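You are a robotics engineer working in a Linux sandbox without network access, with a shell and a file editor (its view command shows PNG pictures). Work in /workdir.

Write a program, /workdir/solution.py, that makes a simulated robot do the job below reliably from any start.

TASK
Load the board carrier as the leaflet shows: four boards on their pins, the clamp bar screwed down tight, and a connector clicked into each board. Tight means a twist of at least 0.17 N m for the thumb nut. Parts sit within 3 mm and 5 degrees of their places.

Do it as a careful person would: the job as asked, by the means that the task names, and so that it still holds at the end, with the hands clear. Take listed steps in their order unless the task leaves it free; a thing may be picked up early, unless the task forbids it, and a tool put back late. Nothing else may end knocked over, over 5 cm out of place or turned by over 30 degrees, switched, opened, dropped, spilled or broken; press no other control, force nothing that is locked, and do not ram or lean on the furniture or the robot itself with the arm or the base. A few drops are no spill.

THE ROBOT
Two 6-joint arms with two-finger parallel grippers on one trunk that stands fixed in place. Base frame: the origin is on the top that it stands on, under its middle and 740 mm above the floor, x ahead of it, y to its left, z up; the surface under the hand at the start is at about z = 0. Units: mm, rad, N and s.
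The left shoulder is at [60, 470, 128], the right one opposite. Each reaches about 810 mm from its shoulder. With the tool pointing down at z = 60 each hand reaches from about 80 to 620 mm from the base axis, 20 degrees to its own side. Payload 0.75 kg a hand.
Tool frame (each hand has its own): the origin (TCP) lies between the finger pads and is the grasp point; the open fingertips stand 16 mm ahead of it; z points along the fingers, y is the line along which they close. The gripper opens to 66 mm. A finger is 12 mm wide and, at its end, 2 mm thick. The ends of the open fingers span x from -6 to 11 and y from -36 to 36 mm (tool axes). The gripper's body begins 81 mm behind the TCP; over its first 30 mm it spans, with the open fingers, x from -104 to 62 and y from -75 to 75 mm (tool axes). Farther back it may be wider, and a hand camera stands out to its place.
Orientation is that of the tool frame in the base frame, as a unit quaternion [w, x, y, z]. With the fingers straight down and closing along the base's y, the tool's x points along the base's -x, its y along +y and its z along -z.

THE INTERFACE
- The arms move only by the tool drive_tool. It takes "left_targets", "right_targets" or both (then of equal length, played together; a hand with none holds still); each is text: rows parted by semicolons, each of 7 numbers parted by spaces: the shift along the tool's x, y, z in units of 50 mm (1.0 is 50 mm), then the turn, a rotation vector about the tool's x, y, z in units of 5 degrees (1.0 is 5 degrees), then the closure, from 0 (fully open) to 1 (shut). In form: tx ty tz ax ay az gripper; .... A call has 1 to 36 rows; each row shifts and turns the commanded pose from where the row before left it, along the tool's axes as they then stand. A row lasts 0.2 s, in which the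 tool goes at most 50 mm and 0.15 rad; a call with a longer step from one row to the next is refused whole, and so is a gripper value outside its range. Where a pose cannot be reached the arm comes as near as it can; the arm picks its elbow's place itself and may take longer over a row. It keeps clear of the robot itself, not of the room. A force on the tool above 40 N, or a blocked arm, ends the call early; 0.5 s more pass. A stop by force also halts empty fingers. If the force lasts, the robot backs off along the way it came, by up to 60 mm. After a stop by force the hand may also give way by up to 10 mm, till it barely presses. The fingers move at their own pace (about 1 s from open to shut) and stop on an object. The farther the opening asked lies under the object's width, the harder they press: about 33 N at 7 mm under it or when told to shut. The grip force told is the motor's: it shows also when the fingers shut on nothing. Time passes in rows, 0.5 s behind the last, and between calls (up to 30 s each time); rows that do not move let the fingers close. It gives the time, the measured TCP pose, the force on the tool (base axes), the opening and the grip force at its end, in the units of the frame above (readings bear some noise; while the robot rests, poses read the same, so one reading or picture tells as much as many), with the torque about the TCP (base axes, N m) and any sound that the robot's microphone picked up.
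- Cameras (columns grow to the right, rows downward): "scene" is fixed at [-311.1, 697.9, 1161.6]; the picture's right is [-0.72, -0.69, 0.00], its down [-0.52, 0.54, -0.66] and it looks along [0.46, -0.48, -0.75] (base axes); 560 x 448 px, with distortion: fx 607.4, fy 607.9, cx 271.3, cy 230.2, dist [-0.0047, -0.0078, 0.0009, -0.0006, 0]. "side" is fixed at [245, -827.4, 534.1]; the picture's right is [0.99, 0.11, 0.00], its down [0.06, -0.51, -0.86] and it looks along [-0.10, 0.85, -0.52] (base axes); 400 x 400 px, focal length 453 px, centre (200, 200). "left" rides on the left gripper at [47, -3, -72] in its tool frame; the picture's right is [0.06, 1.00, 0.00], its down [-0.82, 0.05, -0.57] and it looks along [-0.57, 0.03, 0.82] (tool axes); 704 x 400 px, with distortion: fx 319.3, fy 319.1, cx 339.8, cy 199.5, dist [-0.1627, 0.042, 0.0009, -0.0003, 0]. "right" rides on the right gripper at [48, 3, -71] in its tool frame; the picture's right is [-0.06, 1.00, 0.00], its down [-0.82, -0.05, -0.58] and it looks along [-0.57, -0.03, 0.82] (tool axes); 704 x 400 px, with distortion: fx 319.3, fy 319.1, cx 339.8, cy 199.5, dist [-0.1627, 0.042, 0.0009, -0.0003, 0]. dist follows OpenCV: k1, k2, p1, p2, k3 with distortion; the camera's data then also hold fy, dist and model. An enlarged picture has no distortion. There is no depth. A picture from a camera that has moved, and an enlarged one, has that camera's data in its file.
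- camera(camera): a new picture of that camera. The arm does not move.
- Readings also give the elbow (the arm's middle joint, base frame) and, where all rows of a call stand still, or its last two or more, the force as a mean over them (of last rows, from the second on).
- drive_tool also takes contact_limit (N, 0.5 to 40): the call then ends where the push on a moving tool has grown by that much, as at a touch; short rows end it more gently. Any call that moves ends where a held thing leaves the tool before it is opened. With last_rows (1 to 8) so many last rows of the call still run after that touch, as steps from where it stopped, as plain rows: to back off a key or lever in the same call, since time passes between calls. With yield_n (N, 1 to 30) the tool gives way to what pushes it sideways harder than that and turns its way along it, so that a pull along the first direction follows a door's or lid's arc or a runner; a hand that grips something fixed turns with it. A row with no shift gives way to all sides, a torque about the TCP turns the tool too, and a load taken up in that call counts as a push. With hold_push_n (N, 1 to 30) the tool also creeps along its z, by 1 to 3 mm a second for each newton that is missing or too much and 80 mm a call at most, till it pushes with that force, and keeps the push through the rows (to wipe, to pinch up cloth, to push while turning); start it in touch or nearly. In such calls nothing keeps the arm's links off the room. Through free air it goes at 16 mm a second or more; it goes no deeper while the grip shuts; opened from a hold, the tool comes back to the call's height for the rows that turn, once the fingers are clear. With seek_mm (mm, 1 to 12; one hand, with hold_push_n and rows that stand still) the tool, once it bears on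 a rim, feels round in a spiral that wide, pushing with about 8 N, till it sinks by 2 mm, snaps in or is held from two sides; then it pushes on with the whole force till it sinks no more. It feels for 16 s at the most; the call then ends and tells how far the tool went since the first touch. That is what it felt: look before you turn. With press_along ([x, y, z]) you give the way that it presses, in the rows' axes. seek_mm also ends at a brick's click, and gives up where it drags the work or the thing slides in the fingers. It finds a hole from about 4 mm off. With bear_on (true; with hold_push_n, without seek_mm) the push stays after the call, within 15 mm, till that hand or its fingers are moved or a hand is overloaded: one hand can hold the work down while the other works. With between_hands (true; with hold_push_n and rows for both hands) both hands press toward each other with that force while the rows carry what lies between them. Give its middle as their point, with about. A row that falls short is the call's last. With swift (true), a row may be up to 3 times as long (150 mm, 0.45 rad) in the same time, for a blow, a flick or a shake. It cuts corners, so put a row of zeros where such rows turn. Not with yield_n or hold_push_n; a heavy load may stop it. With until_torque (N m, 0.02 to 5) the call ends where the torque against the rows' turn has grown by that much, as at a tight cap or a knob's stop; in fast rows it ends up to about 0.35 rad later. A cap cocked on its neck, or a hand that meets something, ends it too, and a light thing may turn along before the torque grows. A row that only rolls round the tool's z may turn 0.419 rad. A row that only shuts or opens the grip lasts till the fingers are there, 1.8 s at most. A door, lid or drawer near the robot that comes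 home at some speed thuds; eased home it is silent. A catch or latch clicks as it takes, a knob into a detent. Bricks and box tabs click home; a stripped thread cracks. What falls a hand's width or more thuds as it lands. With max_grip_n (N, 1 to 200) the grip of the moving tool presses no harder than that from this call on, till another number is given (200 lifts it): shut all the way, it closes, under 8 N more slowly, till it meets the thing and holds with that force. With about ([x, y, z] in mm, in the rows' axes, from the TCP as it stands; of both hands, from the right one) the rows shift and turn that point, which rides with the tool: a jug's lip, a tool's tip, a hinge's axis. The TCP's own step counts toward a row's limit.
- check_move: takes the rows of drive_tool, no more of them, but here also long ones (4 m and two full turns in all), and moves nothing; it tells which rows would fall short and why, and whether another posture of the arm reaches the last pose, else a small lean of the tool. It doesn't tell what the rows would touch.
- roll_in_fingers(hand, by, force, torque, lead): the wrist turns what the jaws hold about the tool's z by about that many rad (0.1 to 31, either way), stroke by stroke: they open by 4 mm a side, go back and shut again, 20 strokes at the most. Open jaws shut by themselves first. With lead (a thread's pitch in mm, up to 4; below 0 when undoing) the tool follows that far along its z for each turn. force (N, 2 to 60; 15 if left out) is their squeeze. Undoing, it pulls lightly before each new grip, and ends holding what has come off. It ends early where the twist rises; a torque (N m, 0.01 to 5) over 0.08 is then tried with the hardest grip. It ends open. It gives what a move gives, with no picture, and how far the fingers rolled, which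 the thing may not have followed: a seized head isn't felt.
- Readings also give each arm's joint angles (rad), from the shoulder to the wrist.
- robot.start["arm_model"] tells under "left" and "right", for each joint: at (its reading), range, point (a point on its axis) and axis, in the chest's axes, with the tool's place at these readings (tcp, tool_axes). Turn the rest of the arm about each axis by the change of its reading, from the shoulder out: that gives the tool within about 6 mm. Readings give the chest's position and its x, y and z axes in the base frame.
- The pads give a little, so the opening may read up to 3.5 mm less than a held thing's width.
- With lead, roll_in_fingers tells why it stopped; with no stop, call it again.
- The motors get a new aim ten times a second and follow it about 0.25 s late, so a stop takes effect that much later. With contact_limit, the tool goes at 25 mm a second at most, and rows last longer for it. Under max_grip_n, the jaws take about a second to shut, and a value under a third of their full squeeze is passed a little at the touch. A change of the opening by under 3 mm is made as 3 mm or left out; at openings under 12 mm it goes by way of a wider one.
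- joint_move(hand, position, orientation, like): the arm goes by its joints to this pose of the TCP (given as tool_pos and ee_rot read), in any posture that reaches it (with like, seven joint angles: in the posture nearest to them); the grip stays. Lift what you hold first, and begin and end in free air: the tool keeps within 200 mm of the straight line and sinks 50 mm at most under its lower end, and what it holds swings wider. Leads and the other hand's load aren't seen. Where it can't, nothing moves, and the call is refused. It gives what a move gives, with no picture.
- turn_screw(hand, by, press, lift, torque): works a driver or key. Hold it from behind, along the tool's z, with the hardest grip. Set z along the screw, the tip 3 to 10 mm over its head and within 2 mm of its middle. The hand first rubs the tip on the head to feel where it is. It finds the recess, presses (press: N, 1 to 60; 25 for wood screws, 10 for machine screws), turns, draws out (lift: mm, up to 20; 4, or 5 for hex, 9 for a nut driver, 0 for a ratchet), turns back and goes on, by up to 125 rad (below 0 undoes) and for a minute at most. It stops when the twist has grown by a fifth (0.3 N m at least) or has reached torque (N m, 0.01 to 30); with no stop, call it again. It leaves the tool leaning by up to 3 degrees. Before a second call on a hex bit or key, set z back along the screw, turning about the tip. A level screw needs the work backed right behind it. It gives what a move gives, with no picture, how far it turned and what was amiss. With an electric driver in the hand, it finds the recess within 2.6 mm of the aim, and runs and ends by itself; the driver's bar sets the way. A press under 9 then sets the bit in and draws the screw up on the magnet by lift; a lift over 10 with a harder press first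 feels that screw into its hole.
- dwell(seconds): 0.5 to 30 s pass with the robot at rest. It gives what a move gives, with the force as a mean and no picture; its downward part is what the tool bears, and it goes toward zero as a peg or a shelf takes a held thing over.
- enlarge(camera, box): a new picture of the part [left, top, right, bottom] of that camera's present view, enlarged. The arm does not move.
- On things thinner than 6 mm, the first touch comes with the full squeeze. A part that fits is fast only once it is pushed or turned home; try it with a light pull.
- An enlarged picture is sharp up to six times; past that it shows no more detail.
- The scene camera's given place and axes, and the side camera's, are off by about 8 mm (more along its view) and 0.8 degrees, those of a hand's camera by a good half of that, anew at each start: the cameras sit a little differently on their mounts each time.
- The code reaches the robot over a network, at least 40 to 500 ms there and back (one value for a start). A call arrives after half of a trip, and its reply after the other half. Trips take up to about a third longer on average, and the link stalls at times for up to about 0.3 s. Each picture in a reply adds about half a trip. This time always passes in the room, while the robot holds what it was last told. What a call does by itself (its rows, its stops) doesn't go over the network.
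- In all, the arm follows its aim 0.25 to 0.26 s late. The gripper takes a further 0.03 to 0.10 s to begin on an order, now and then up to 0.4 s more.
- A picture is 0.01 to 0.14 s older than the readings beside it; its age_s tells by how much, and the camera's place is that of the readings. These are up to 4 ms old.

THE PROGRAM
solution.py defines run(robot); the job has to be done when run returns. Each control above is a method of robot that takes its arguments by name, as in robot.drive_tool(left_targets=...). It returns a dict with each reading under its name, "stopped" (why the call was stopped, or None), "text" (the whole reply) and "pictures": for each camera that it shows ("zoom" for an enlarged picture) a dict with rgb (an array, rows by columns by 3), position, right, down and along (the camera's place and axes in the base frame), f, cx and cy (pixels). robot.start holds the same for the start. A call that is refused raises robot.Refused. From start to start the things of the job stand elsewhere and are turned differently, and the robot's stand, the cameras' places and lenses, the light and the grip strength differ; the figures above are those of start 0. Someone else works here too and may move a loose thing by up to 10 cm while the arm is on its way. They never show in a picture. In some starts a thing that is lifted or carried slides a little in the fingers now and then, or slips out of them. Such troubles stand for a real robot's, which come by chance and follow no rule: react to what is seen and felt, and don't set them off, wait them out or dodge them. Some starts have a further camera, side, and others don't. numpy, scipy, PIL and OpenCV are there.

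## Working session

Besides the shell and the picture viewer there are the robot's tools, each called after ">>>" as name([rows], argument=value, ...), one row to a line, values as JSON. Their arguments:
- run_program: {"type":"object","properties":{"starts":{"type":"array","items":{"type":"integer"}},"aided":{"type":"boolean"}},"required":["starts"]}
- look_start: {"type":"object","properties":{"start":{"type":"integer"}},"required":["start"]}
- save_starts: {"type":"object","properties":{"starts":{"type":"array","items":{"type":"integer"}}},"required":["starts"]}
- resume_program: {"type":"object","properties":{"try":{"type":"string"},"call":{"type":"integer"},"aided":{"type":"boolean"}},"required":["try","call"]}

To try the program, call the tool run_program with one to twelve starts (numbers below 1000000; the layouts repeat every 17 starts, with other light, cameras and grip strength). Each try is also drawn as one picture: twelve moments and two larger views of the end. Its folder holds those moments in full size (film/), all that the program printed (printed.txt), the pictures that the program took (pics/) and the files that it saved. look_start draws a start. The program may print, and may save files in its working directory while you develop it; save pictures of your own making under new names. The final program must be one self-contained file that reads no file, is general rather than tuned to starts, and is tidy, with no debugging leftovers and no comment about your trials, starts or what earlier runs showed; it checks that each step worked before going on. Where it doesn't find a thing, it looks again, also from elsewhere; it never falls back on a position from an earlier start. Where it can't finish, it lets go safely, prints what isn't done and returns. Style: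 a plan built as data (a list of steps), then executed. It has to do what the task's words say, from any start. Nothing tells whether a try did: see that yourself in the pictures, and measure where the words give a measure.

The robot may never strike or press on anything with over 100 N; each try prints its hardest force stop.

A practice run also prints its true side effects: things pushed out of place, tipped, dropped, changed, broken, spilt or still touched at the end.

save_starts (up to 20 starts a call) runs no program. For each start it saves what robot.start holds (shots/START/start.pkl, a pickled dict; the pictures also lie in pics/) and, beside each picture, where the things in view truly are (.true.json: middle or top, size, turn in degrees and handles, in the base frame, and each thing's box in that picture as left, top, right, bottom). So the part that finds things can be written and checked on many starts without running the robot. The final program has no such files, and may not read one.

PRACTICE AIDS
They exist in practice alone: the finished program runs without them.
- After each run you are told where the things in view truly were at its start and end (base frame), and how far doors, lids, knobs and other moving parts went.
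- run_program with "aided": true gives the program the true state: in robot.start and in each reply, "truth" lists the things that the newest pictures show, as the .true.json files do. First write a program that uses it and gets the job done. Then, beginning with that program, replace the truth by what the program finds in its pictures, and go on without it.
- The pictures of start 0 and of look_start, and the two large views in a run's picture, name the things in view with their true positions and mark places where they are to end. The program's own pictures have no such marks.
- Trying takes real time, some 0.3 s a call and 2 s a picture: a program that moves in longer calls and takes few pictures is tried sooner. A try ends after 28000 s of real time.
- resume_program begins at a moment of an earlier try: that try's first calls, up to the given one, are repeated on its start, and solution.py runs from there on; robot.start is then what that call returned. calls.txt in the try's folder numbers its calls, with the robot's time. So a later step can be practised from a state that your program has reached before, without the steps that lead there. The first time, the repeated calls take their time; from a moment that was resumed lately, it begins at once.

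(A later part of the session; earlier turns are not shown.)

```bash
cd /workdir && ls && wc -l src/*.py
```

```text
__pycache__
dev.py
ed.py
g_board.pkl
g_car.pkl
g_car0.pkl
geo_poses.pkl
gfit.py
lg.sh
off.py
old
p2.py
p_hyst.py
pics
plot.py
runs
shots
solution.py
src
start0
t1.py
t2.py
t3.py
t4.py
t5.py
t6.py
tile.py
v
x_bar.py
x_glide.py
x_hyst.py
x_slip.py
xarm.py
   94 src/a_base.py
  114 src/b_shape.py
  183 src/c_view.py
  146 src/d_parts.py
   55 src/e_kin.py
  207 src/f_hand.py
  155 src/g_bench.py
  131 src/h_map.py
  208 src/i_find.py
  111 src/j_plan.py
  263 src/k_skills.py
  126 src/l_nuts.py
   98 src/z_run.py
 1891 total
```

```bash
cd /workdir && cat src/a_base.py src/b_shape.py src/c_view.py src/d_parts.py
```

```text
import contextlib
import itertools

import cv2
import numpy as np
from scipy.optimize import least_squares
from scipy.spatial import ConvexHull
from scipy.spatial.transform import Rotation

UP = np.array([0, 0, 1.0])
DOWNWARD = np.diag([-1.0, 1, -1])


class Setback(Exception):
    """A step did not come out as it should."""


class NoWay(Setback):
    """A hand cannot get to where it is wanted."""


# ---------------------------------------------------------------- poses (4 x 4, mm)

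def pose(xyz=(0, 0, 0), yaw=0.0, turn=None):
    """A pose from a place and either a yaw in degrees or a rotation matrix."""
    T = np.eye(4)
    T[:3, :3] = spin([0, 0, np.radians(yaw)]) if turn is None else turn
    T[:3, 3] = xyz
    return T


def spin(vector):
    return cv2.Rodrigues(np.asarray(vector, float))[0]


def spin_vector(R):
    return Rotation.from_matrix(R).as_rotvec()


def inverse(T):
    return pose(-T[:3, :3].T @ T[:3, 3], turn=T[:3, :3].T)


def apply(T, points):
    return np.asarray(points, float) @ T[:3, :3].T + T[:3, 3]


def twist(step):
    """The pose of a small step: three shifts and a rotation vector."""
    return pose(step[:3], turn=spin(step[3:]))


def untwist(T):
    return np.r_[T[:3, 3], spin_vector(T[:3, :3])]


def yaw_of(T):
    return np.degrees(np.arctan2(T[1, 0], T[0, 0]))


def tilt_of(T):
    return np.degrees(np.arccos(np.clip(T[2, 2], -1, 1)))


def wrap(degrees):
    return (degrees + 180) % 360 - 180


def norm(v, axis=None):
    return np.linalg.norm(v, axis=axis)


def spread(shift, turn):
    """Standard deviations of a pose, from mm and degrees."""
    return np.r_[np.broadcast_to(shift, 3), np.radians(np.broadcast_to(turn, 3))]


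def raised(T, mm):
    return pose(mm * UP) @ T


def turned(T, yaw):
    """The pose turned about the vertical through its own origin."""
    return pose(T[:3, 3], turn=spin(np.radians(yaw) * UP) @ T[:3, :3])


def apart(A, B):
    """The shift and the turn, in base axes, that lead from one pose to another."""
    return np.r_[B[:3, 3] - A[:3, 3], spin_vector(B[:3, :3] @ A[:3, :3].T)]


def nudged(T, step):
    """The pose shifted and turned about its own origin, in base axes."""
    return pose(T[:3, 3] + step[:3], turn=spin(step[3:]) @ T[:3, :3])


# ---------------------------------------------------------------- shapes

def block(x, y, z, bevel=0.0):
    """Corners of a box with the given spans and bevelled edges."""
    return np.array([[x[i] + bevel * (1 - 2 * i) * (axis != 0), y[j] + bevel * (1 - 2 * j) * (axis != 1),
                      z[k] + bevel * (1 - 2 * k) * (axis != 2)]
                     for i in (0, 1) for j in (0, 1) for k in (0, 1) for axis in range(3 if bevel else 1)], float)


def ring(x, y, z, radius, sides=24):
    a = np.arange(sides) * 2 * np.pi / sides
    return np.c_[x + radius * np.cos(a), y + radius * np.sin(a), np.full(sides, float(z))]


def rod(x, y, *levels, sides=24):
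    """Corners of an upright round solid from (height, radius) pairs."""
    return np.vstack([ring(x, y, z, radius, sides) for z, radius in levels])


def edge_rows(a, b, n1, n2, step):
    """Points along an edge, each with the edge's direction, its two faces' normals and its length."""
    length = norm(b - a)
    count = max(1, int(round(length / step)))
    points = a + (np.arange(count)[:, None] + 0.5) / count * (b - a)
    return np.c_[points, np.tile(np.r_[(b - a) / length, n1, n2, length / count], (count, 1))]


class Shape:
    """Convex solids and flat marks, as points along their edges and as things that hide or block."""

    def __init__(self, solids=(), marks=(), step=2.0):
        self.solids, self.planes, rows = list(solids), [], [np.zeros((0, 13))]
        for corners in solids:
            hull = ConvexHull(corners)
            self.planes.append(np.unique(hull.equations.round(4), axis=0))
            for i, face in enumerate(hull.simplices):
                for k, j in enumerate(hull.neighbors[i]):
                    n1, n2 = hull.equations[i, :3], hull.equations[j, :3]
                    if j > i and n1 @ n2 < 0.9999:
                        rows.append(edge_rows(*corners[np.delete(face, k)], n1, n2, step))
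        for loop in marks:
            rows += [edge_rows(a, b, UP, UP, step) for a, b in zip(loop, np.roll(loop, -1, axis=0))]
        self.rows = np.vstack(rows)

    @property
    def corners(self):
        return np.vstack(self.solids)

    def moved(self, T):
        shape, R = Shape(), T[:3, :3]
        shape.solids = [apply(T, s) for s in self.solids]
        shape.planes = [np.c_[p[:, :3] @ R.T, p[:, 3] - p[:, :3] @ R.T @ T[:3, 3]] for p in self.planes]
        shape.rows = np.c_[apply(T, self.rows[:, :3]),
                           (self.rows[:, 3:12].reshape(-1, 3) @ R.T).reshape(-1, 9), self.rows[:, 12]]
        return shape

    def __add__(self, other):
        shape = Shape()
        shape.solids, shape.planes = self.solids + other.solids, self.planes + other.planes
        shape.rows = np.vstack([self.rows, other.rows])
        return shape

    def hides(self, eye, points, grow=-0.1):
        """Which of the points lie behind or inside a solid, as seen from the eye."""
        hidden = np.zeros(len(points), bool)
        rays = points - eye
        unit = rays / norm(rays, 1)[:, None]
        for corners, planes in zip(self.solids, self.planes):
            middle = corners.mean(0) - eye
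            radius = norm(corners - eye - middle, 1).max() + abs(grow)
            near = np.flatnonzero(middle @ middle - (unit @ middle) ** 2 < radius ** 2)
            rate = rays[near] @ planes[:, :3].T
            rate[np.abs(rate) < 1e-9] = 1e-9
            at = (grow - planes[:, 3] - planes[:, :3] @ eye) / rate
            enter = np.where(rate < 0, at, 0).max(1, initial=0)
            hidden[near] |= enter < np.where(rate > 0, at, 1).min(1, initial=1)
        return hidden

    def edges(self, eye):
        """The edge points that show from the eye, as rows of point, direction and length."""
        rows = self.rows
        rays = eye - rows[:, :3]
        faces = [(rays * rows[:, k:k + 3]).sum(1) > 0 for k in (6, 9)]
        bend = (rows[:, 6:9] * rows[:, 9:12]).sum(1)
        rounded = (bend > 0.9) & (bend < 0.9999)
        rows = rows[np.where(rounded, faces[0] ^ faces[1], faces[0] | faces[1])]
        return rows[~self.hides(eye, rows[:, :3])][:, [0, 1, 2, 3, 4, 5, 12]]


class Bulk:
    """A shape made ready for quick questions about room."""

    def __init__(self, shape):
        self.planes = shape.planes
        self.points = np.vstack([shape.rows[:, :3], shape.corners])
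        self.low, self.high = (np.array([pick(s, 0) for s in shape.solids]) for pick in (np.min, np.max))

    def distance(self, points, most):
        """How near the points come to the solids, up to the given distance."""
        points = points[np.all((points > self.low.min(0) - most) & (points < self.high.max(0) + most), 1)]
        if len(points):
            near = np.all((self.low < points.max(0) + most) & (self.high > points.min(0) - most), 1)
            for k in np.flatnonzero(near):
                box = np.maximum(self.low[k] - points, points - self.high[k]).max(1)
                close = box < most
                faces = (points[close] @ self.planes[k][:, :3].T + self.planes[k][:, 3]).max(1)
                most = np.maximum(faces, box[close]).min(initial=most)
        return most

    def gap(self, other, T, most):
        """The gap to another bulk at the pose T, up to the given width."""
        return other.distance(apply(inverse(T), self.points), self.distance(apply(T, other.points), most))


# ---------------------------------------------------------------- pictures

class View:
    """One picture with its lens, its camera's pose and the solids that may hide things in it."""

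    def __init__(self, picture):
        self.rgb = picture["rgb"].astype(np.float32)
        self.size = np.array(self.rgb.shape[1::-1])
        self.focal = np.array([picture["f"], picture.get("fy", picture["f"])])
        self.centre = np.array([picture["cx"], picture["cy"]]) - 0.5
        self.dist = np.array(picture.get("dist", np.zeros(5)), float)
        axes = np.array([picture["right"], picture["down"], picture["along"]]).T
        self.told = pose(picture["position"], turn=Rotation.from_matrix(axes).as_matrix())
        self.tone = cv2.GaussianBlur(np.sqrt(self.rgb + 12) * 16, (0, 0), 0.7)
        self.camera, self.screen, self.maps = self.told, Shape(), {}

    @property
    def eye(self):
        return self.camera[:3, 3]

    def depth(self, points):
        return (points - self.eye) @ self.camera[:3, 2]

    def project(self, points):
        local = (points - self.eye) @ self.camera[:3, :3]
        depth = np.maximum(local[..., 2], 1e-3)
        x, y = np.clip(local[..., 0] / depth, -3, 3), np.clip(local[..., 1] / depth, -3, 3)
        k1, k2, p1, p2 = self.dist[:4]
        r = x * x + y * y
        s = 1 + k1 * r + k2 * r * r
        bent = np.stack([x * s + 2 * p1 * x * y + p2 * (r + 2 * x * x),
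                         y * s + p1 * (r + 2 * y * y) + 2 * p2 * x * y], -1)
        return bent * self.focal + self.centre

    def inside(self, pixels, margin=2):
        return np.all((pixels > margin) & (pixels < self.size - 1 - margin), axis=-1)

    def shows(self, points, grow=0.0):
        shown = self.inside(self.project(points), 3) & (self.depth(points) > 20)
        shown[shown] = ~self.screen.hides(self.eye, points[shown], grow)
        return shown

    def sample(self, image, pixels):
        return cv2.remap(image, pixels.astype(np.float32), None, cv2.INTER_LINEAR, borderMode=cv2.BORDER_REPLICATE)

    def edges(self, shape, T):
        """The shape's edge points that show in this picture, in the shape's frame."""
        rows = shape.edges(apply(inverse(T), self.eye))
        return rows[self.shows(apply(T, rows[:, :3]))]

    def across(self, rows, T):
        """Pixels of edge points, their unit normals, and the pixels per mm along the edge."""
        pixels = self.project(apply(T, rows[:, :3]))
        along = (self.project(apply(T, rows[:, :3] + 0.1 * rows[:, 3:6])) - pixels) * 10
        scale = np.maximum(norm(along, 1), 1e-6)
        return pixels, along[:, ::-1] * [-1, 1] / scale[:, None], scale

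    def steps(self, pixels, normals, reach):
        """Strength of the picture's steps at whole-pixel offsets along the normals."""
        offsets = np.arange(-reach - 2, reach + 3)
        line = pixels[:, None] + normals[:, None] * offsets[:, None]
        side = (normals[:, ::-1] * [1.5, -1.5])[:, None]
        tone = sum(self.sample(self.tone, line + k * side) for k in (-1, 0, 1)) / 3
        return norm(tone[:, 2:] - tone[:, :-2], 2) / np.sqrt(3)

    def match(self, pixels, normals, reach):
        """For each edge point, the offset in pixels to the step that suits it best, and its strength."""
        power = self.steps(pixels, normals, reach)
        before, mid, after = power[:, :-2], power[:, 1:-1], power[:, 2:]
        peak = (mid > before) & (mid >= after)
        offsets = np.arange(-reach, reach + 1) + np.where(
            peak, 0.5 * (before - after) / np.minimum(before - 2 * mid + after, -1e-6), 0)
        merit = peak * mid / (mid + 25) * np.exp(-0.5 * (offsets / (0.6 * reach)) ** 2)
        pick = np.arange(len(pixels)), merit.argmax(1)
        return offsets[pick], (mid * peak)[pick]

    def edge_maps(self, shrink):
        """How sure an edge lies near each pixel of the shrunk picture, for eight directions of its normal."""
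        if shrink not in self.maps:
            tone = cv2.resize(self.tone, None, fx=1 / shrink, fy=1 / shrink, interpolation=cv2.INTER_AREA)
            tone = cv2.GaussianBlur(tone, (0, 0), 0.7)
            gx, gy = (cv2.Sobel(tone, -1, *d, ksize=3) / 4 for d in ((1, 0), (0, 1)))
            xx, xy, yy = (gx * gx).mean(2), (gx * gy).mean(2), (gy * gy).mean(2)
            maps = []
            for angle in np.arange(8) * np.pi / 8:
                c, s = np.cos(angle), np.sin(angle)
                power = c * c * xx + 2 * c * s * xy + s * s * yy
                sure = ((power / (xx + yy + 1e-3)) ** 3 * power / (power + 64)).astype(np.float32)
                sure = cv2.GaussianBlur(cv2.dilate(sure, np.ones((3, 3), np.uint8)), (0, 0), 1)
                maps.append(sure - 0.5 * cv2.blur(sure, (19, 19)))
            self.maps[shrink] = maps
        return self.maps[shrink]

    def search(self, shape, guesses, reach_mm, grain_mm, keep, normal=None):
        """The poses that suit the picture best, from the guesses slid across the normal or the line of sight."""
        best, shown = [], None
        for T in guesses:
            if shown is None or norm(apart(shown, T)[3:]) > 0.25:
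                rows, shown = self.edges(shape, T), T
                rows = rows[::1 + len(rows) // 300]
            pixels, normals, scale = self.across(rows, T)
            ok = self.inside(pixels)
            if ok.sum() < 12:
                continue
            centre = apply(T, rows[ok, :3].mean(0))
            if not best:
                per_mm = self.focal[0] / self.depth(centre)
                shrink = max(1, round(grain_mm * per_mm))
                reach = int(np.clip(reach_mm * per_mm / shrink, 2, 90))
                maps = [cv2.copyMakeBorder(m, *[reach + 1] * 4, cv2.BORDER_CONSTANT) for m in self.edge_maps(shrink)]
            bins = np.round(np.arctan2(normals[:, 1], normals[:, 0]) * 8 / np.pi).astype(int) % 8
            weights = (rows[:, 6] * scale)[ok]
            score = np.zeros((2 * reach + 1, 2 * reach + 1), np.float32)
            for (x, y), b, w in zip(((pixels[ok] + 0.5) / shrink).astype(int) + 1, bins[ok], weights / weights.sum()):
                score += np.float32(w) * maps[b][y:y + 2 * reach + 1, x:x + 2 * reach + 1]
            slope = (self.project(centre + np.eye(3)) - self.project(centre)).T / shrink
            slope = np.vstack([slope, centre - self.eye if normal is None else normal])
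            for _ in range(2):
                y, x = np.unravel_index(score.argmax(), score.shape)
                best.append((score[y, x], pose(np.linalg.solve(slope, [x - reach, y - reach, 0])) @ T))
                score[max(y - 3, 0):y + 4, max(x - 3, 0):x + 4] = -1
        best.sort(key=lambda item: -item[0])
        return [T for _, T in best[:keep]]


class Fit:
    """A shape's pose, what the edges alone tell of it, and the share and length of edges found and looked for."""

    def __init__(self, T, information=np.zeros((6, 6)), found=0.0, length=0.0):
        self.T, self.information, self.found, self.length = T, information, found, length


def fit_edges(views, shape, guess, doubt, reach_mm=(2, 1.2, 0.7, 0.5), start=None):
    """Pull a shape's edges onto the steps in pictures; doubt is the guess's spread in the shape's own axes."""
    T, prior = guess if start is None else start, np.diag(doubt ** -2.0)
    for stage, mm in enumerate(reach_mm):
        if stage in (0, len(reach_mm) - 2):
            shown = [(view, view.edges(shape, T)) for view in views]
        parts = []
        for view, rows in shown:
            if len(rows) < 12:
                continue
            points = apply(T, rows[:, :3])
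            per_mm = view.focal[0] / np.median(view.depth(points))
            reach = int(np.clip(round(mm * per_mm), 2, 30))
            pixels, normals, scale = view.across(rows, T)
            offsets, power = view.match(pixels, normals, reach)
            slope = np.stack([((view.project(points + 0.1 * T[:3, k]) - pixels) * normals).sum(1) * 10
                              for k in range(3)], 1)
            seen = rows[:, 6] * np.minimum(1, scale / per_mm)
            sigma = np.hypot(0.35, 0.06 * per_mm)
            parts.append(np.c_[slope, np.cross(rows[:, :3], slope), offsets, power ** 2 / (power ** 2 + 36),
                               seen, np.full(len(rows), sigma), np.full(len(rows), max(0.3 * reach, 1.5 * sigma))])
        if not parts:
            return Fit(T)
        data = np.vstack(parts)
        J, (offsets, strength, seen, sigma, width) = data[:, :6], data[:, 6:].T
        off, step = untwist(inverse(guess) @ T), np.zeros(6)
        for _ in range(5):
            agree = strength / (1 + ((offsets - J @ step) / width) ** 2) ** 2
            weight = agree * seen / 6 / np.maximum(sigma, width / 1.5) ** 2
            information = J.T @ (J * weight[:, None])
            step = np.linalg.solve(information + prior, J.T @ (weight * offsets) - prior @ off)
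        T = T @ twist(step)
    found = (strength * seen * (np.abs(offsets - J @ step) < 2.2 * sigma)).sum() / seen.sum()
    return Fit(T, information, found, seen.sum())


def best_fit(view, shape, guesses, doubt, reach_mm, grain_mm=0.7, keep=4, normal=None):
    """Search round the guesses, fit the likeliest poses, and try the best one a little nearer and farther."""
    fits = [(Fit(guesses[0]), None)]
    reaches = [mm for mm in (4 * grain_mm, 2.5 * grain_mm, 1.5 * grain_mm) if mm > 0.8] + [0.7, 0.5]
    for start in view.search(shape, guesses, reach_mm, grain_mm, keep, normal):
        guess = min(guesses, key=lambda T: norm(apart(T, start)[3:]) + 1e-4 * norm(apart(T, start)[:3]))
        fits.append((fit_edges([view], shape, guess, doubt, reaches, start), guess))
    best, guess = max(fits, key=lambda item: item[0].found)
    if best.found < 0.25:
        return best
    ray = apply(best.T, view.edges(shape, best.T)[:, :3].mean(0)) - view.eye
    return max([best] + [fit_edges([view], shape, guess, doubt, reaches[-3:], pose(share * ray) @ best.T)
                         for share in (-0.02, 0.02)], key=lambda fit: fit.found)


# ---------------------------------------------------------------- the gripper and the parts

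FULL_OPENING, WRIST_RANGE = 66.0, 2.6
PAD_TOP, SPACER_TOP, BAR_LEVEL, STUD_TOP = 32.1, 42.9, 42.5, 63.0
PADS = (-90, -30, 30, 90)
PINS = ((-18, -23), (18, -1))
STUDS = ((-132, 12), (132, 12))
SOCKET = (0, -14, 1.6)


def finger_corners(opening, side, grow=0.0):
    corners = np.array([[8.1, 0, 14.5], [-1.8, 0, 14.6], [8.1, 1.7, 14.5], [-1.8, 1.7, 14.6],
                        [20.1, 4.8, -40.8], [17.9, 24.9, -36.2], [-23.9, 6.3, -44.6], [-23.9, 26, -44.6]])
    corners += grow * np.sign(corners - [3, 1, 0])
    return (corners + [0, opening / 2, 0]) * [1, side, 1]


def knuckle_corners(opening, side):
    corners = np.vstack([rod(16, -50.7, (6, 11), (27, 11), sides=10)[:, [0, 2, 1]], block((-25, 15), (4, 27), (-81, -44))])
    return (corners + [0, opening / 2, 0]) * [1, side, 1]


def finger_outline(opening):
    """The edges of the fingers that stand out against the bench in the hand's own camera."""
    shape, facing = Shape(), np.array([0.6, 0, -0.8])
    for side in (-1, 1):
        c = finger_corners(opening, side)
        shape.rows = np.vstack([shape.rows] + [edge_rows(c[a], c[b], facing, facing, 1.0)
                                               for a, b in ((2, 5), (0, 1), (0, 2), (1, 6))])
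    return shape


def finger_screen(opening):
    """What the fingers hide from the hand's own camera."""
    return Shape([solid for side in (-1, 1)
                  for solid in (finger_corners(opening, side, 0.6), knuckle_corners(opening, side))], step=100)


def gripper_bulk(opening):
    """The room that a gripper takes, with its camera and wrist."""
    tips = [(block((-6, 9), (0, 2), (15, 16)) + [0, opening / 2, 0]) * [1, side, 1] for side in (-1, 1)]
    fingers = [np.vstack([finger_corners(opening, side), tip]) for side, tip in zip((-1, 1), tips)]
    body = [block((-104, 62), (-75, 75), (-115, -81)), block((-115, 70), (-60, 60), (-215, -115)),
            block((25, 70), (-24, 24), (-90, -60))] + [knuckle_corners(opening, side) for side in (-1, 1)]
    return Shape(fingers, step=4) + Shape(body, step=10)


def robot_bulk():
    """The trunk and the feet of the arms."""
    pole = np.vstack([ring(0, 0, 60, 42, 8), ring(-150, 0, 500, 42, 8)])
    feet = [rod(60, y, (0, r), (z, r), sides=8) for y in (-470, 470) for z, r in ((25, 120), (170, 75))]
    return Shape([rod(0, 0, (0, 60), (45, 60), sides=12), pole] + feet, step=12)


def leaflet_bulk(half_width):
    """A standing leaflet, with room to spare; the middle of its front foot is the origin, x points back."""
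    section = ((-8, 0), (205, 0), (92, 278), (110, 278))
    return Shape([np.array([[x, y, z] for x, z in section for y in (-half_width, half_width)], float)], step=12)


class Kind:
    """What is known of a kind of part: its edges, the room it takes and how it may be held.

    A grip is the point between the pads, the axis along which they close, the width there and
    how far ahead of the TCP that point lies. The part looks the same after each of its turns.
    It lies at its level over the bench. Let down onto its seat, it meets it at the height of its entry,
    and under the height called lodged it has found its way in. While it is carried it may hang low by its sag.
    """

    def __init__(self, name, shape, bulk, grips=(), turns=(0,), level=0.0, entry=0.0, lodged=0.0, sag=4.0):
        self.name, self.shape, self.bulk = name, shape, Shape(bulk, step=4)
        self.grips, self.turns, self.level = grips, turns, level
        self.entry, self.lodged, self.sag = entry, lodged, sag
        self.outline = 0.6 * shape.edges(np.array([100, 100, 300.0]))[:, 6].sum()


def make_carrier():
    plate = [block((-150, 150), (-55, 55), (2, 8), 0.9), block((-150, 150), (-55, 55), (8, 24), 1.4)]
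    pads = [block((x - 20.55, x + 20.55), (-25.55, 23.55), (23.2, PAD_TOP), 0.8) for x in PADS]
    pins = [rod(x + a, b, (PAD_TOP, 1.5), (34.9, 1.5), (37.1, 0.7), sides=16) for x in PADS for a, b in PINS]
    spacers = [rod(x, y, (24, 6), (SPACER_TOP - 0.8, 6), (SPACER_TOP, 5.2)) for x, y in STUDS]
    studs = [rod(x, y, (SPACER_TOP, 3.05), (61.5, 3.05), (STUD_TOP, 2)) for x, y in STUDS]
    shape = Shape(plate + pads + pins + spacers + studs, [ring(x, -40, 24, 5) for x in (-135, 135)], 1.5)
    bulk = [block((-150, 150), (-55, 55), (0, 24))]
    bulk += [block((x - 20.5, x + 20.5), (-25.5, 23.5), (24, PAD_TOP)) for x in PADS]
    bulk += [rod(x, y, (24, r), (z, r), sides=8) for x, y in STUDS for z, r in ((SPACER_TOP, 6), (STUD_TOP, 3.2))]
    return Kind("carrier", shape, bulk)


def make_board():
    plate, can = block((-22, 22), (-27, 27), (0, 1.65)), block((-13, 13), (4, 20), (1, 10.65), 0.6)
    walls = [block(x, y, (1.65, 5.6)) for x, y in (
        ((-14.4, -12.3), (-22.4, -5.6)), ((12.3, 14.4), (-22.4, -5.6)), ((-14.4, 14.4), (-7.7, -5.6)),
        ((-14.4, 3), (-22.4, -20.3)), ((7.2, 14.4), (-22.4, -20.3)))]
    chips = [block((-19.6, -13.6), (8, 16), (1.65, 2.35)), block((15.5, 19.5), (11, 17), (1.65, 2.3))]
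    holes = [ring(x, y, 1.65, r) for x, y in PINS for r in (1.9, 2.95)]
    bulk = [plate, block((-13, 13), (4, 20), (0, 10.7)), block((-14.4, 14.4), (-22.4, -5.6), (0, 5.6))]
    grips = [((0, -8, 0.8), 0, 44, 10.5), ((0, 0, 0.8), 1, 54, 10.5), ((0, 12, 8), 0, 26, 11.5)]
    return Kind("board", Shape([plate, can] + walls + chips, holes, 1.0), bulk, grips, level=12, entry=5, lodged=2)


def make_bar():
    body = block((-145, 145), (-8, 8), (2, 10))
    shape = Shape([body], [ring(x, 0, 10, 3.5) for x, _ in STUDS], 1.5)
    return Kind("bar", shape, [body], [((0, 0, 6), 1, 16, 8), ((0, 0, 6), 1, 16, 11.5)], (0, 180), level=12,
                entry=STUD_TOP - 2 - BAR_LEVEL, lodged=5.5, sag=22)


def make_nut():
    body = rod(0, 0, (4, 12.25), (14, 12.25), sides=48)
    bulk = [rod(0, 0, (0, 7), (4, 12), (14, 12), sides=12)]
    return Kind("nut", Shape([body], [ring(0, 0, 14, 3.27)], 1.0), bulk, [((0, 0, 9), 1, 24, 10.5)],
                range(0, 360, 30), entry=STUD_TOP - 10 - BAR_LEVEL, lodged=8)


def make_connector():
    body, key = block((-12, 12), (-6, 6), (0, 14), 0.8), block((3.5, 6.5), (-8.3, -5.5), (0.1, 4.7))
    flex, head = block((-10.5, -0.5), (-0.1, 0.1), (13, 32)), block((-10.5, -0.5), (-1.75, 1.75), (31.3, 37.8))
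    plates = block((-12.1, 12.1), (-5.6, 5.6), (0.3, 5.8))
    bulk = [block((-12, 12), (-6, 6), (0, 14)), key, block((-10.5, -0.5), (-2, 2), (14, 38))]
    grips = [((0, 0, 10), 1, 12, 11.5), ((0, 0, 10), 0, 24, 11.5)]
    return Kind("connector", Shape([body, key, flex, head, plates], step=0.7), bulk, grips, entry=4, lodged=2.6)


CARRIER, BOARD, BAR, NUT, CONNECTOR = make_carrier(), make_board(), make_bar(), make_nut(), make_connector()


class Thing:
    """A part and where it is: on the bench, or at a pose of its own on the carrier or in a hand."""

    def __init__(self, kind, T):
        self.kind, self.fitted, self.askew = kind, False, False
        self.put(T)

    def put(self, T, parent=None):
        self.parent, self.local = parent, T if parent is None else inverse(parent.T) @ T

    @property
    def T(self):
        return self.local if self.parent is None else self.parent.T @ self.local

    @property
    def corners(self):
        return apply(self.T, self.kind.bulk.corners)
```

```bash
cd /workdir && cat src/e_kin.py src/f_hand.py src/g_bench.py
```

```text
# ---------------------------------------------------------------- kinematics

class Linkage:
    """An arm's six joints, rebuilt at zero angles from the robot's own description."""

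    def __init__(self, start, hand):
        model = start["arm_model"][hand]
        used = [j for j, axis in enumerate(model["axis"]) if norm(axis) > 0.5]
        self.used, self.limits = used, np.array(model["range"])[used]
        points, axes, at = (np.array(model[key], float)[used] for key in ("point", "axis", "at"))
        self.sense = np.sign(axes[0, 2])
        self.base = points[1] + [0, 0, start["chest position"][2]]
        upper = spin(-axes[1] * at[1]) @ (points[2] - points[1])
        outward = spin([0, 0, self.sense * at[0]])[:, 0]
        self.upper = np.array([upper @ outward, 0, upper[2]])
        self.fore = norm(points[4] - points[2])
        self.tool = norm(np.array(model["tcp"]) - points[4])
        self.crook = np.arctan2(self.upper[0], self.upper[2])

    def frames(self, q):
        """Places and axes of the joints, and the tool's pose."""
        R, at, points, axes = np.eye(3), self.base, [], []
        roll, pitch = np.array([0, 0, self.sense]), np.array([0, 1.0, 0])
        links = (None, self.upper, [0, 0, self.fore], None, None, [0, 0, self.tool])
        for angle, axis, link in zip(q, (roll, pitch, pitch, roll, pitch, roll), links):
            points.append(at)
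            axes.append(R @ axis)
            R = R @ spin(axis * angle)
            at = at if link is None else at + R @ link
        return np.array(points), np.array(axes), pose(at, turn=R)

    def forward(self, q):
        return self.frames(q)[2]

    def jacobian(self, q, point=None):
        points, axes, T = self.frames(q)
        return np.vstack([np.cross(axes, (T[:3, 3] if point is None else point) - points).T, axes.T])

    def solve(self, T):
        """The elbow-up angles for a tool pose, or None where it is beyond reach."""
        wrist = T[:3, 3] - self.tool * T[:3, 2] - self.base
        upper, span = norm(self.upper), norm(wrist)
        fold = (span ** 2 - upper ** 2 - self.fore ** 2) / (2 * upper * self.fore)
        if abs(fold) > 1:
            return None
        fold = np.arccos(fold)
        heading = np.arctan2(wrist[1], wrist[0])
        lean = np.arctan2(norm(wrist[:2]), wrist[2]) - np.arctan2(self.fore * np.sin(fold),
                                                                  upper + self.fore * np.cos(fold))
        W = (spin([0, 0, heading]) @ spin([0, lean + fold, 0])).T @ T[:3, :3]
        return np.array([self.sense * heading, lean - self.crook, fold + self.crook,
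                         self.sense * np.arctan2(W[1, 2], W[0, 2]), np.arccos(np.clip(W[2, 2], -1, 1)),
                         self.sense * np.arctan2(W[2, 1], -W[2, 0])])



# ---------------------------------------------------------------- a hand and its camera

class Hand:
    """One arm. Its poses are true ones: the readings, mended by the joints' offsets and the tool's skew."""

    def __init__(self, robot, name):
        self.robot, self.name, self.linkage = robot, name, Linkage(robot.start, name)
        self.offsets, self.skew, self.closure = np.zeros(6), np.zeros(3), 0.0
        self.drift, self.clicks = np.zeros(6), 0
        self.read(robot.start)
        self.aim, self.aim_known = self.linkage.forward(self.angles), False
        self.plain = View(robot.start["pictures"][name])
        self.told_mount = self.mount = inverse(self.aim) @ self.plain.told

    def read(self, reply):
        """Take in the readings; the tool's place is told more finely than the angles, and sharpens them."""
        angles = np.array(reply[self.name + "_joint angles"])[self.linkage.used]
        J = self.linkage.jacobian(angles)[:3]
        miss = reply[self.name + "_tool_pos"] - self.linkage.forward(angles)[:3, 3]
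        self.angles = angles + np.linalg.solve(J.T @ J + 2e4 * np.eye(6), J.T @ miss)
        self.opening, self.reply = reply[self.name + "_opening"], reply
        self.clicks += any(sound in str(reply.get("heard")) for sound in ("snap", "click"))

    def forward(self, angles):
        return self.linkage.forward(angles + self.offsets) @ pose(turn=spin(self.skew))

    @property
    def T(self):
        return self.forward(self.angles)

    @property
    def push(self):
        """The force with which the tool bears down, friction and all."""
        return self.reply[self.name + "_wrist_force"][2]

    @property
    def torque(self):
        """The torque that holds the tool back from turning clockwise, friction and all."""
        return self.reply[self.name + "_wrist_torque"][2]

    @property
    def wound(self):
        """How far the last joint is turned clockwise, seen along the fingers."""
        return self.linkage.sense * self.angles[5]

    def solve(self, T, fold=0.3):
        """The readings at which the tool has this pose, or None; the elbow keeps at least that fold."""
        angles = self.linkage.solve(T @ pose(turn=spin(-self.skew)))
        if angles is not None:
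            angles = angles - self.offsets
            angles[5] = np.radians(wrap(np.degrees(angles[5])))
            room = np.minimum(angles - self.linkage.limits[:, 0], self.linkage.limits[:, 1] - angles)
            if room.min() > 0.08 and angles[2] > self.linkage.crook + fold and angles[4] > 0.3:
                return angles
        return None

    def angles_for(self, T):
        angles = self.solve(T, 0.15)
        if angles is None:
            raise Setback(f"the {self.name} hand does not reach there")
        return angles

    def play(self, aims, **options):
        """Run through commanded poses, one row each."""
        for first in range(0, len(aims), 36):
            rows = []
            for aim in aims[first:first + 36]:
                step, self.aim = untwist(inverse(self.aim) @ aim), aim
                rows.append(" ".join(f"{v:.6f}" for v in (*step[:3] / 50, *np.degrees(step[3:]) / 5, self.closure)))
            self.read(self.robot.drive_tool(**{self.name + "_targets": "; ".join(rows)}, **options))
            lag = apart(self.linkage.forward(self.angles), self.aim)
            if self.reply["stopped"] or "hold_push_n" in options or norm(lag[:3]) > 45 or norm(lag[3:]) > 0.15:
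                self.forget_aim()
                if self.reply["stopped"] and not options:
                    raise Setback(f"the {self.name} hand was stopped: {self.reply['stopped']}")
                return

    def forget_aim(self):
        self.aim, self.aim_known = self.linkage.forward(self.angles), False

    def renew_aim(self):
        """After a call that chose its own way, set the commanded pose outright."""
        if not self.aim_known:
            self.aim = raised(self.linkage.forward(self.angles), 3)
            x, y, z, w = Rotation.from_matrix(self.aim[:3, :3]).as_quat()
            try:
                self.read(self.robot.joint_move(hand=self.name, position=list(self.aim[:3, 3]),
                                                orientation=[w, x, y, z], like=self.reply[self.name + "_joint angles"]))
                self.aim_known = True
            except self.robot.Refused:
                self.forget_aim()

    def shift(self, by, step=3.0, turn=(0, 0, 0), **options):
        """Move the commanded pose in short rows."""
        count = max(1, int(np.ceil(max(norm(by) / step, norm(turn) / 0.05))))
        aims = [nudged(self.aim, np.r_[by, turn] * (k + 1) / count) for k in range(count)]
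        if self.linkage.solve(aims[-1]) is None:
            raise Setback(f"the {self.name} hand does not reach there")
        self.play(aims, **options)

    def roll(self, angle, step=0.41, **options):
        """Roll the tool clockwise about its own axis; gives how far it got."""
        count, before = max(1, int(np.ceil(abs(angle) / step))), self.wound
        self.play([self.aim @ pose(yaw=np.degrees(angle) * k / count) for k in range(1, count + 1)], **options)
        return self.wound - before

    def press(self, newtons):
        """Push straight down with that force."""
        self.play([self.aim] * 3, hold_push_n=newtons, press_along=[float(v) for v in -self.aim[2, :3]])

    def seek(self):
        """Feel round, bearing lightly on a rim, till the held part sinks in."""
        self.ease()
        self.play([self.aim] * 2, hold_push_n=6, seek_mm=3, press_along=[float(v) for v in -self.aim[2, :3]])

    def ease(self):
        """Take the push off, so that the hand does not drop when it opens."""
        for _ in range(10):
            if self.push < 3:
                break
            self.shift(np.clip(0.45 * self.push, 1.5, 9) * UP)

    def open_to(self, opening, **options):
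        self.closure = float(np.clip(1 - opening / FULL_OPENING, 0, 1))
        self.play([self.aim], **options)

    def bearing(self, point):
        return np.degrees(np.arctan2(*(point - self.linkage.base)[1::-1]))

    def across(self, T):
        """The bearing square to a pose's x that lies nearer to the arm's own."""
        return min((yaw_of(T) - 90, yaw_of(T) + 90), key=lambda yaw: abs(wrap(yaw - self.bearing(T[:3, 3]))))

    def miss(self, goal, point=(0, 0, 0)):
        return apply(goal, point) - apply(self.T, point)

    def rise(self, mm, step=4.0):
        """Lift the tool straight up by about that much, whatever friction holds it back."""
        goal = raised(self.T, mm)
        self.shift((mm + 4) * UP, step)
        for _ in range(3):
            if self.miss(goal)[2] > 2:
                self.shift((self.miss(goal)[2] + 1) * UP, step)

    def step_to(self, T, learn=1.0):
        """Go to a nearby pose, allowing for each joint's sag and for the play that friction gives it.

        A joint that is to stay is aimed at the middle of its play. What is missed mends the sag.
        """
        wanted, reach = self.angles_for(T), norm((T[:3, 3] - self.linkage.base)[:2])
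        play = np.array([2, 0.028 * reach, 6, 3, 3.5, 2.5]) / 1000
        sag = np.array([0, -0.038 * reach, -6.5, 0, 0, 0]) / 1000 + self.drift
        way = np.clip((wanted - self.angles) / np.maximum(0.25 * play, 0.0015), -1, 1)
        step = apart(self.aim, self.linkage.forward(wanted + sag + way * play))
        self.shift(step[:3], 5.0, step[3:])
        self.drift += learn * np.array([0.25, 0.5, 0.5, 0.25, 0.25, 0.25]) * np.clip(wanted - self.angles, -0.012, 0.012)

    def glide(self, goal, within, over=1.5, points=((0, 0, 10),), tries=12):
        """Bring the tool down onto a goal in ever shorter steps, till the given points of it are near enough."""
        self.renew_aim()
        for _ in range(tries):
            miss = self.miss(goal, points)
            aside, above = norm(miss[:, :2], 1).max(), -miss[:, 2].mean()
            if aside < within and -1.5 < above < over:
                return True
            on_course = aside < max(within, 0.3 * above)
            self.step_to(raised(goal, (0.25 if on_course else 0.6) * above * (above > 4)))
        return aside < within + 1 and abs(above) < over + 1.5

    def snap(self, around=None, margin=3.0):
        """A picture from the hand's camera, enlarged round the given points if there are any."""
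        if around is None:
            picture = self.robot.camera(camera=self.name)["pictures"][self.name]
        else:
            self.plain.camera = self.T @ self.mount
            pixels = self.plain.project(around)
            grow = margin * self.plain.focal[0] / max(self.plain.depth(around).min(), 40)
            low, high = pixels.min(0) - grow, pixels.max(0) + grow
            half = np.maximum((high - low) / 2, self.plain.size / 12)
            middle = np.clip((low + high) / 2, self.plain.size / 12, self.plain.size * 11 / 12)
            box = np.r_[np.maximum(middle - half, 0), np.minimum(middle + half, self.plain.size)]
            picture = self.robot.enlarge(camera=self.name, box=[int(v) for v in box])["pictures"]["zoom"]
        view = View(picture)
        view.hand, view.opening, view.angles = self, self.opening, self.angles
        self.locate(view)
        return view

    def locate(self, view):
        """Give a picture the camera pose that the present offsets and mount imply."""
        view.tool = self.forward(view.angles)
        view.camera = view.tool @ self.mount
        view.screen = view.fingers = finger_screen(view.opening).moved(view.tool)

    def find_mount(self, views):
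        """Find how the camera sits on the hand from where the open fingers show."""
        outline, fits = finger_outline(FULL_OPENING), []
        for view in views:
            view.camera, view.screen = self.told_mount, Shape()
            guesses = [pose(self.told_mount[:3, 2] * mm) for mm in sorted(range(-18, 19, 3), key=abs)]
            fits.append(best_fit(view, outline, guesses, spread(8, 0.5), 18, 0.4))
        best = max(fit.found for fit in fits)
        if best < 0.6:
            raise Setback(f"the {self.name} camera does not show the fingers")
        error = np.median([untwist(fit.T) for fit in fits if fit.found > best - 0.1], axis=0)
        self.mount = inverse(twist(error)) @ self.told_mount


# ---------------------------------------------------------------- the bench: what stands where, and ways through it

def attitude(T):
    """A tool pose's lean from straight down, as a level rotation vector, and its yaw in degrees."""
    axis = np.cross(-UP, T[:3, 2])
    lean = axis * np.arctan2(norm(axis), -T[2, 2]) / max(norm(axis), 1e-9)
    return lean, yaw_of(spin(-lean) @ T[:3, :3] @ DOWNWARD)


def pointing(xyz, yaw=0.0, pitch=0.0):
    """A tool pose with the fingers down; with a pitch they point back, against the camera's look."""
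    return pose(xyz, turn=spin(np.radians(yaw) * UP) @ spin([0, np.radians(pitch), 0]) @ DOWNWARD)


def way_through(places, start, goal, winding):
    """Tool poses, a row apart, through the places; the tool turns between the second and the last but one."""
    (lean0, yaw0), (lean1, yaw1) = attitude(start), attitude(goal)
    sweep = wrap(yaw1 - yaw0) + winding
    turn = np.radians(abs(sweep)) + norm(lean1 - lean0)
    shares = np.r_[0, np.linspace(0, 1, len(places) - 2), 1]
    way = []
    for a, b, share0, share1 in zip(places, places[1:], shares, shares[1:]):
        count = int(np.ceil(max(norm(b - a) / 18, (share1 - share0) * turn / 0.1) - 0.01))
        for part in (np.arange(count) + 1) / max(count, 1):
            share = share0 + part * (share1 - share0)
            lean, yaw = lean0 + share * (lean1 - lean0), yaw0 + share * sweep
            way.append(pose(a + part * (b - a), turn=spin(lean) @ spin(np.radians(yaw) * UP) @ DOWNWARD))
    return way or [goal]


class Bench:
    """The hands, the parts and the fixtures, as far as they are known."""

    def __init__(self, robot):
        self.robot, self.hands = robot, [Hand(robot, "left"), Hand(robot, "right")]
        self.things, self.carrier, self.map = [], Thing(CARRIER, pose()), None
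        self.robot_bulk, self.leaflets = robot_bulk(), leaflet_bulk(900).moved(pose((410, 0, 0)))
        self.grippers = {}

    def other(self, hand):
        return self.hands[hand is self.hands[0]]

    def load(self, hand):
        return next((thing for thing in self.things if thing.parent is hand), None)

    def gripper(self, opening):
        opening = round(opening)
        if opening not in self.grippers:
            shape = gripper_bulk(opening)
            self.grippers[opening] = shape, Bulk(shape)
        return self.grippers[opening]

    def room(self, without=(), hand=None):
        """All that stands in the way: fixtures and parts and, for a given hand, the other one."""
        shape = self.robot_bulk + self.leaflets
        for thing in self.things:
            if thing not in without:
                shape += thing.kind.bulk.moved(thing.T)
        if hand:
            shape += self.gripper(FULL_OPENING)[0].moved(self.other(hand).T)
        return Bulk(shape)

    def is_free(self, place, mm):
        """Whether nothing known stands within so many mm of a place on the bench."""
        return self.room().distance(np.array([[*place[:2], z] for z in (5, 13, 20)]), mm) >= mm

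    @staticmethod
    def gap(room, body, T, most):
        return min(room.gap(body, T, most), apply(T, body.points)[:, 2].min())

    def route(self, hand, goal):
        """A way to the goal within reach and clear of everything: as low and as straight as may be."""
        start, load = hand.T, self.load(hand)
        shape, body = self.gripper(hand.opening)
        if load:
            sagged = inverse(start) @ raised(load.T, -load.kind.sag)
            body = Bulk(shape + load.kind.bulk.moved(load.local) + load.kind.bulk.moved(sagged))
        room = self.room([load], hand)
        ends = [(T[:3, 3], self.gap(room, body, T, 15) - 2) for T in (start, goal)]
        base, floor = hand.linkage.base, max(start[2, 3], goal[2, 3])

        def above(T, height):
            place = np.r_[T[:2, 3], height]
            while hand.solve(pose(place, turn=T[:3, :3])) is None and norm((place - base)[:2]) > 300:
                place[:2] += 0.03 * (base - place)[:2]
            return place

        def passable(way):
            angles = hand.angles
            for T in way:
                before, angles = angles, hand.solve(T, 0.2)
                if angles is None or np.abs(angles - before).max() > 0.8:
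                    return False
            return all(self.gap(room, body, T, 15) >= min(13, *(gap + 0.2 * norm(T[:3, 3] - place)
                                                                 for place, gap in ends)) for T in way)

        if norm(apart(start, goal)[:2]) > 45:
            floor = max(floor, 90)
        for height in [floor] + [z for z in (90, 120, 160, 210, 260, 320) if z > floor + 10]:
            a, b = above(start, height), above(goal, height)
            middle = (a + b) / 2
            outward = np.r_[(middle - base)[:2], 0] / norm((middle - base)[:2])
            inner = np.r_[base[:2], height] + 330 * outward
            for between, winding in itertools.product(([], [inner], [inner, inner]), (0, 360, -360)):
                way = way_through([start[:3, 3], a, *between, b, goal[:3, 3]], start, goal, winding)
                if passable(way):
                    return way
        raise NoWay(f"no clear way for the {hand.name} hand")

    def travel(self, hand, goal, beside=False):
        """Take a hand to the goal; the other one makes room first, unless the two are to work side by side."""
        other, side = self.other(hand), np.sign(hand.linkage.base[1])
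        if not beside and -side * other.T[1, 3] < 200 + max(0.0, 120 - side * goal[1, 3]):
            self.travel(other, self.rest(other), True)
        hand.renew_aim()
        aims = [hand.linkage.forward(hand.angles_for(T)) for T in self.route(hand, goal)]
        hand.play(aims + aims[-1:])

    def viewpoints(self, hand, point, distance, bearing=None, slants=(30, 42, 18, 52), beside=False):
        """Tool poses from which the hand's camera looks at the point, the handiest first."""
        bearing = hand.bearing(point) if bearing is None else bearing
        room, fixtures = self.room([self.load(hand)], hand if beside else None), self.robot_bulk + self.leaflets
        for turn, slant in itertools.product((0, -30, 30, -60, 60, -90, 90, -130, 130, 180), slants):
            T = pointing((0, 0, 0), bearing + turn, 20 - slant)
            eye = point - distance * T[:3, :3] @ [-np.sin(np.radians(20)), 0, np.cos(np.radians(20))]
            T[:3, 3] = eye - T[:3, :3] @ hand.mount[:3, 3]
            if (hand.solve(T, 0.45) is not None and self.gap(room, self.gripper(hand.opening)[1], T, 30) >= 30
                    and not fixtures.hides(eye, np.array([point + 30 * UP]))[0]):
                yield T

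    def visit(self, hand, goals, beside=False):
        """Take the hand to the first of the goals that it finds a way to."""
        for goal in itertools.islice(goals, 6):
            try:
                return self.travel(hand, goal, beside)
            except NoWay:
                continue
        raise NoWay(f"the {hand.name} hand finds no place to look from")

    def sight(self, view, thing, guesses, doubt, reach_mm, grain_mm=0.7, normal=UP, keep=4):
        """Fit a part, with any boards on it, to a picture; edges that the fingers or other parts hide are left out."""
        shape, other_hand = thing.kind.shape, self.other(view.hand)
        view.screen = view.fingers + self.gripper(other_hand.opening)[0].moved(other_hand.T)
        for other in self.things:
            if other.parent is thing and other.kind is BOARD:
                shape += BOARD.shape.moved(other.local)
            elif other is not thing:
                view.screen += other.kind.bulk.moved(other.T)
        return best_fit(view, shape, guesses, doubt, reach_mm, grain_mm, keep, normal)

    @staticmethod
    def rest(hand):
        return pointing((270, 0.9 * hand.linkage.base[1], 220))
```

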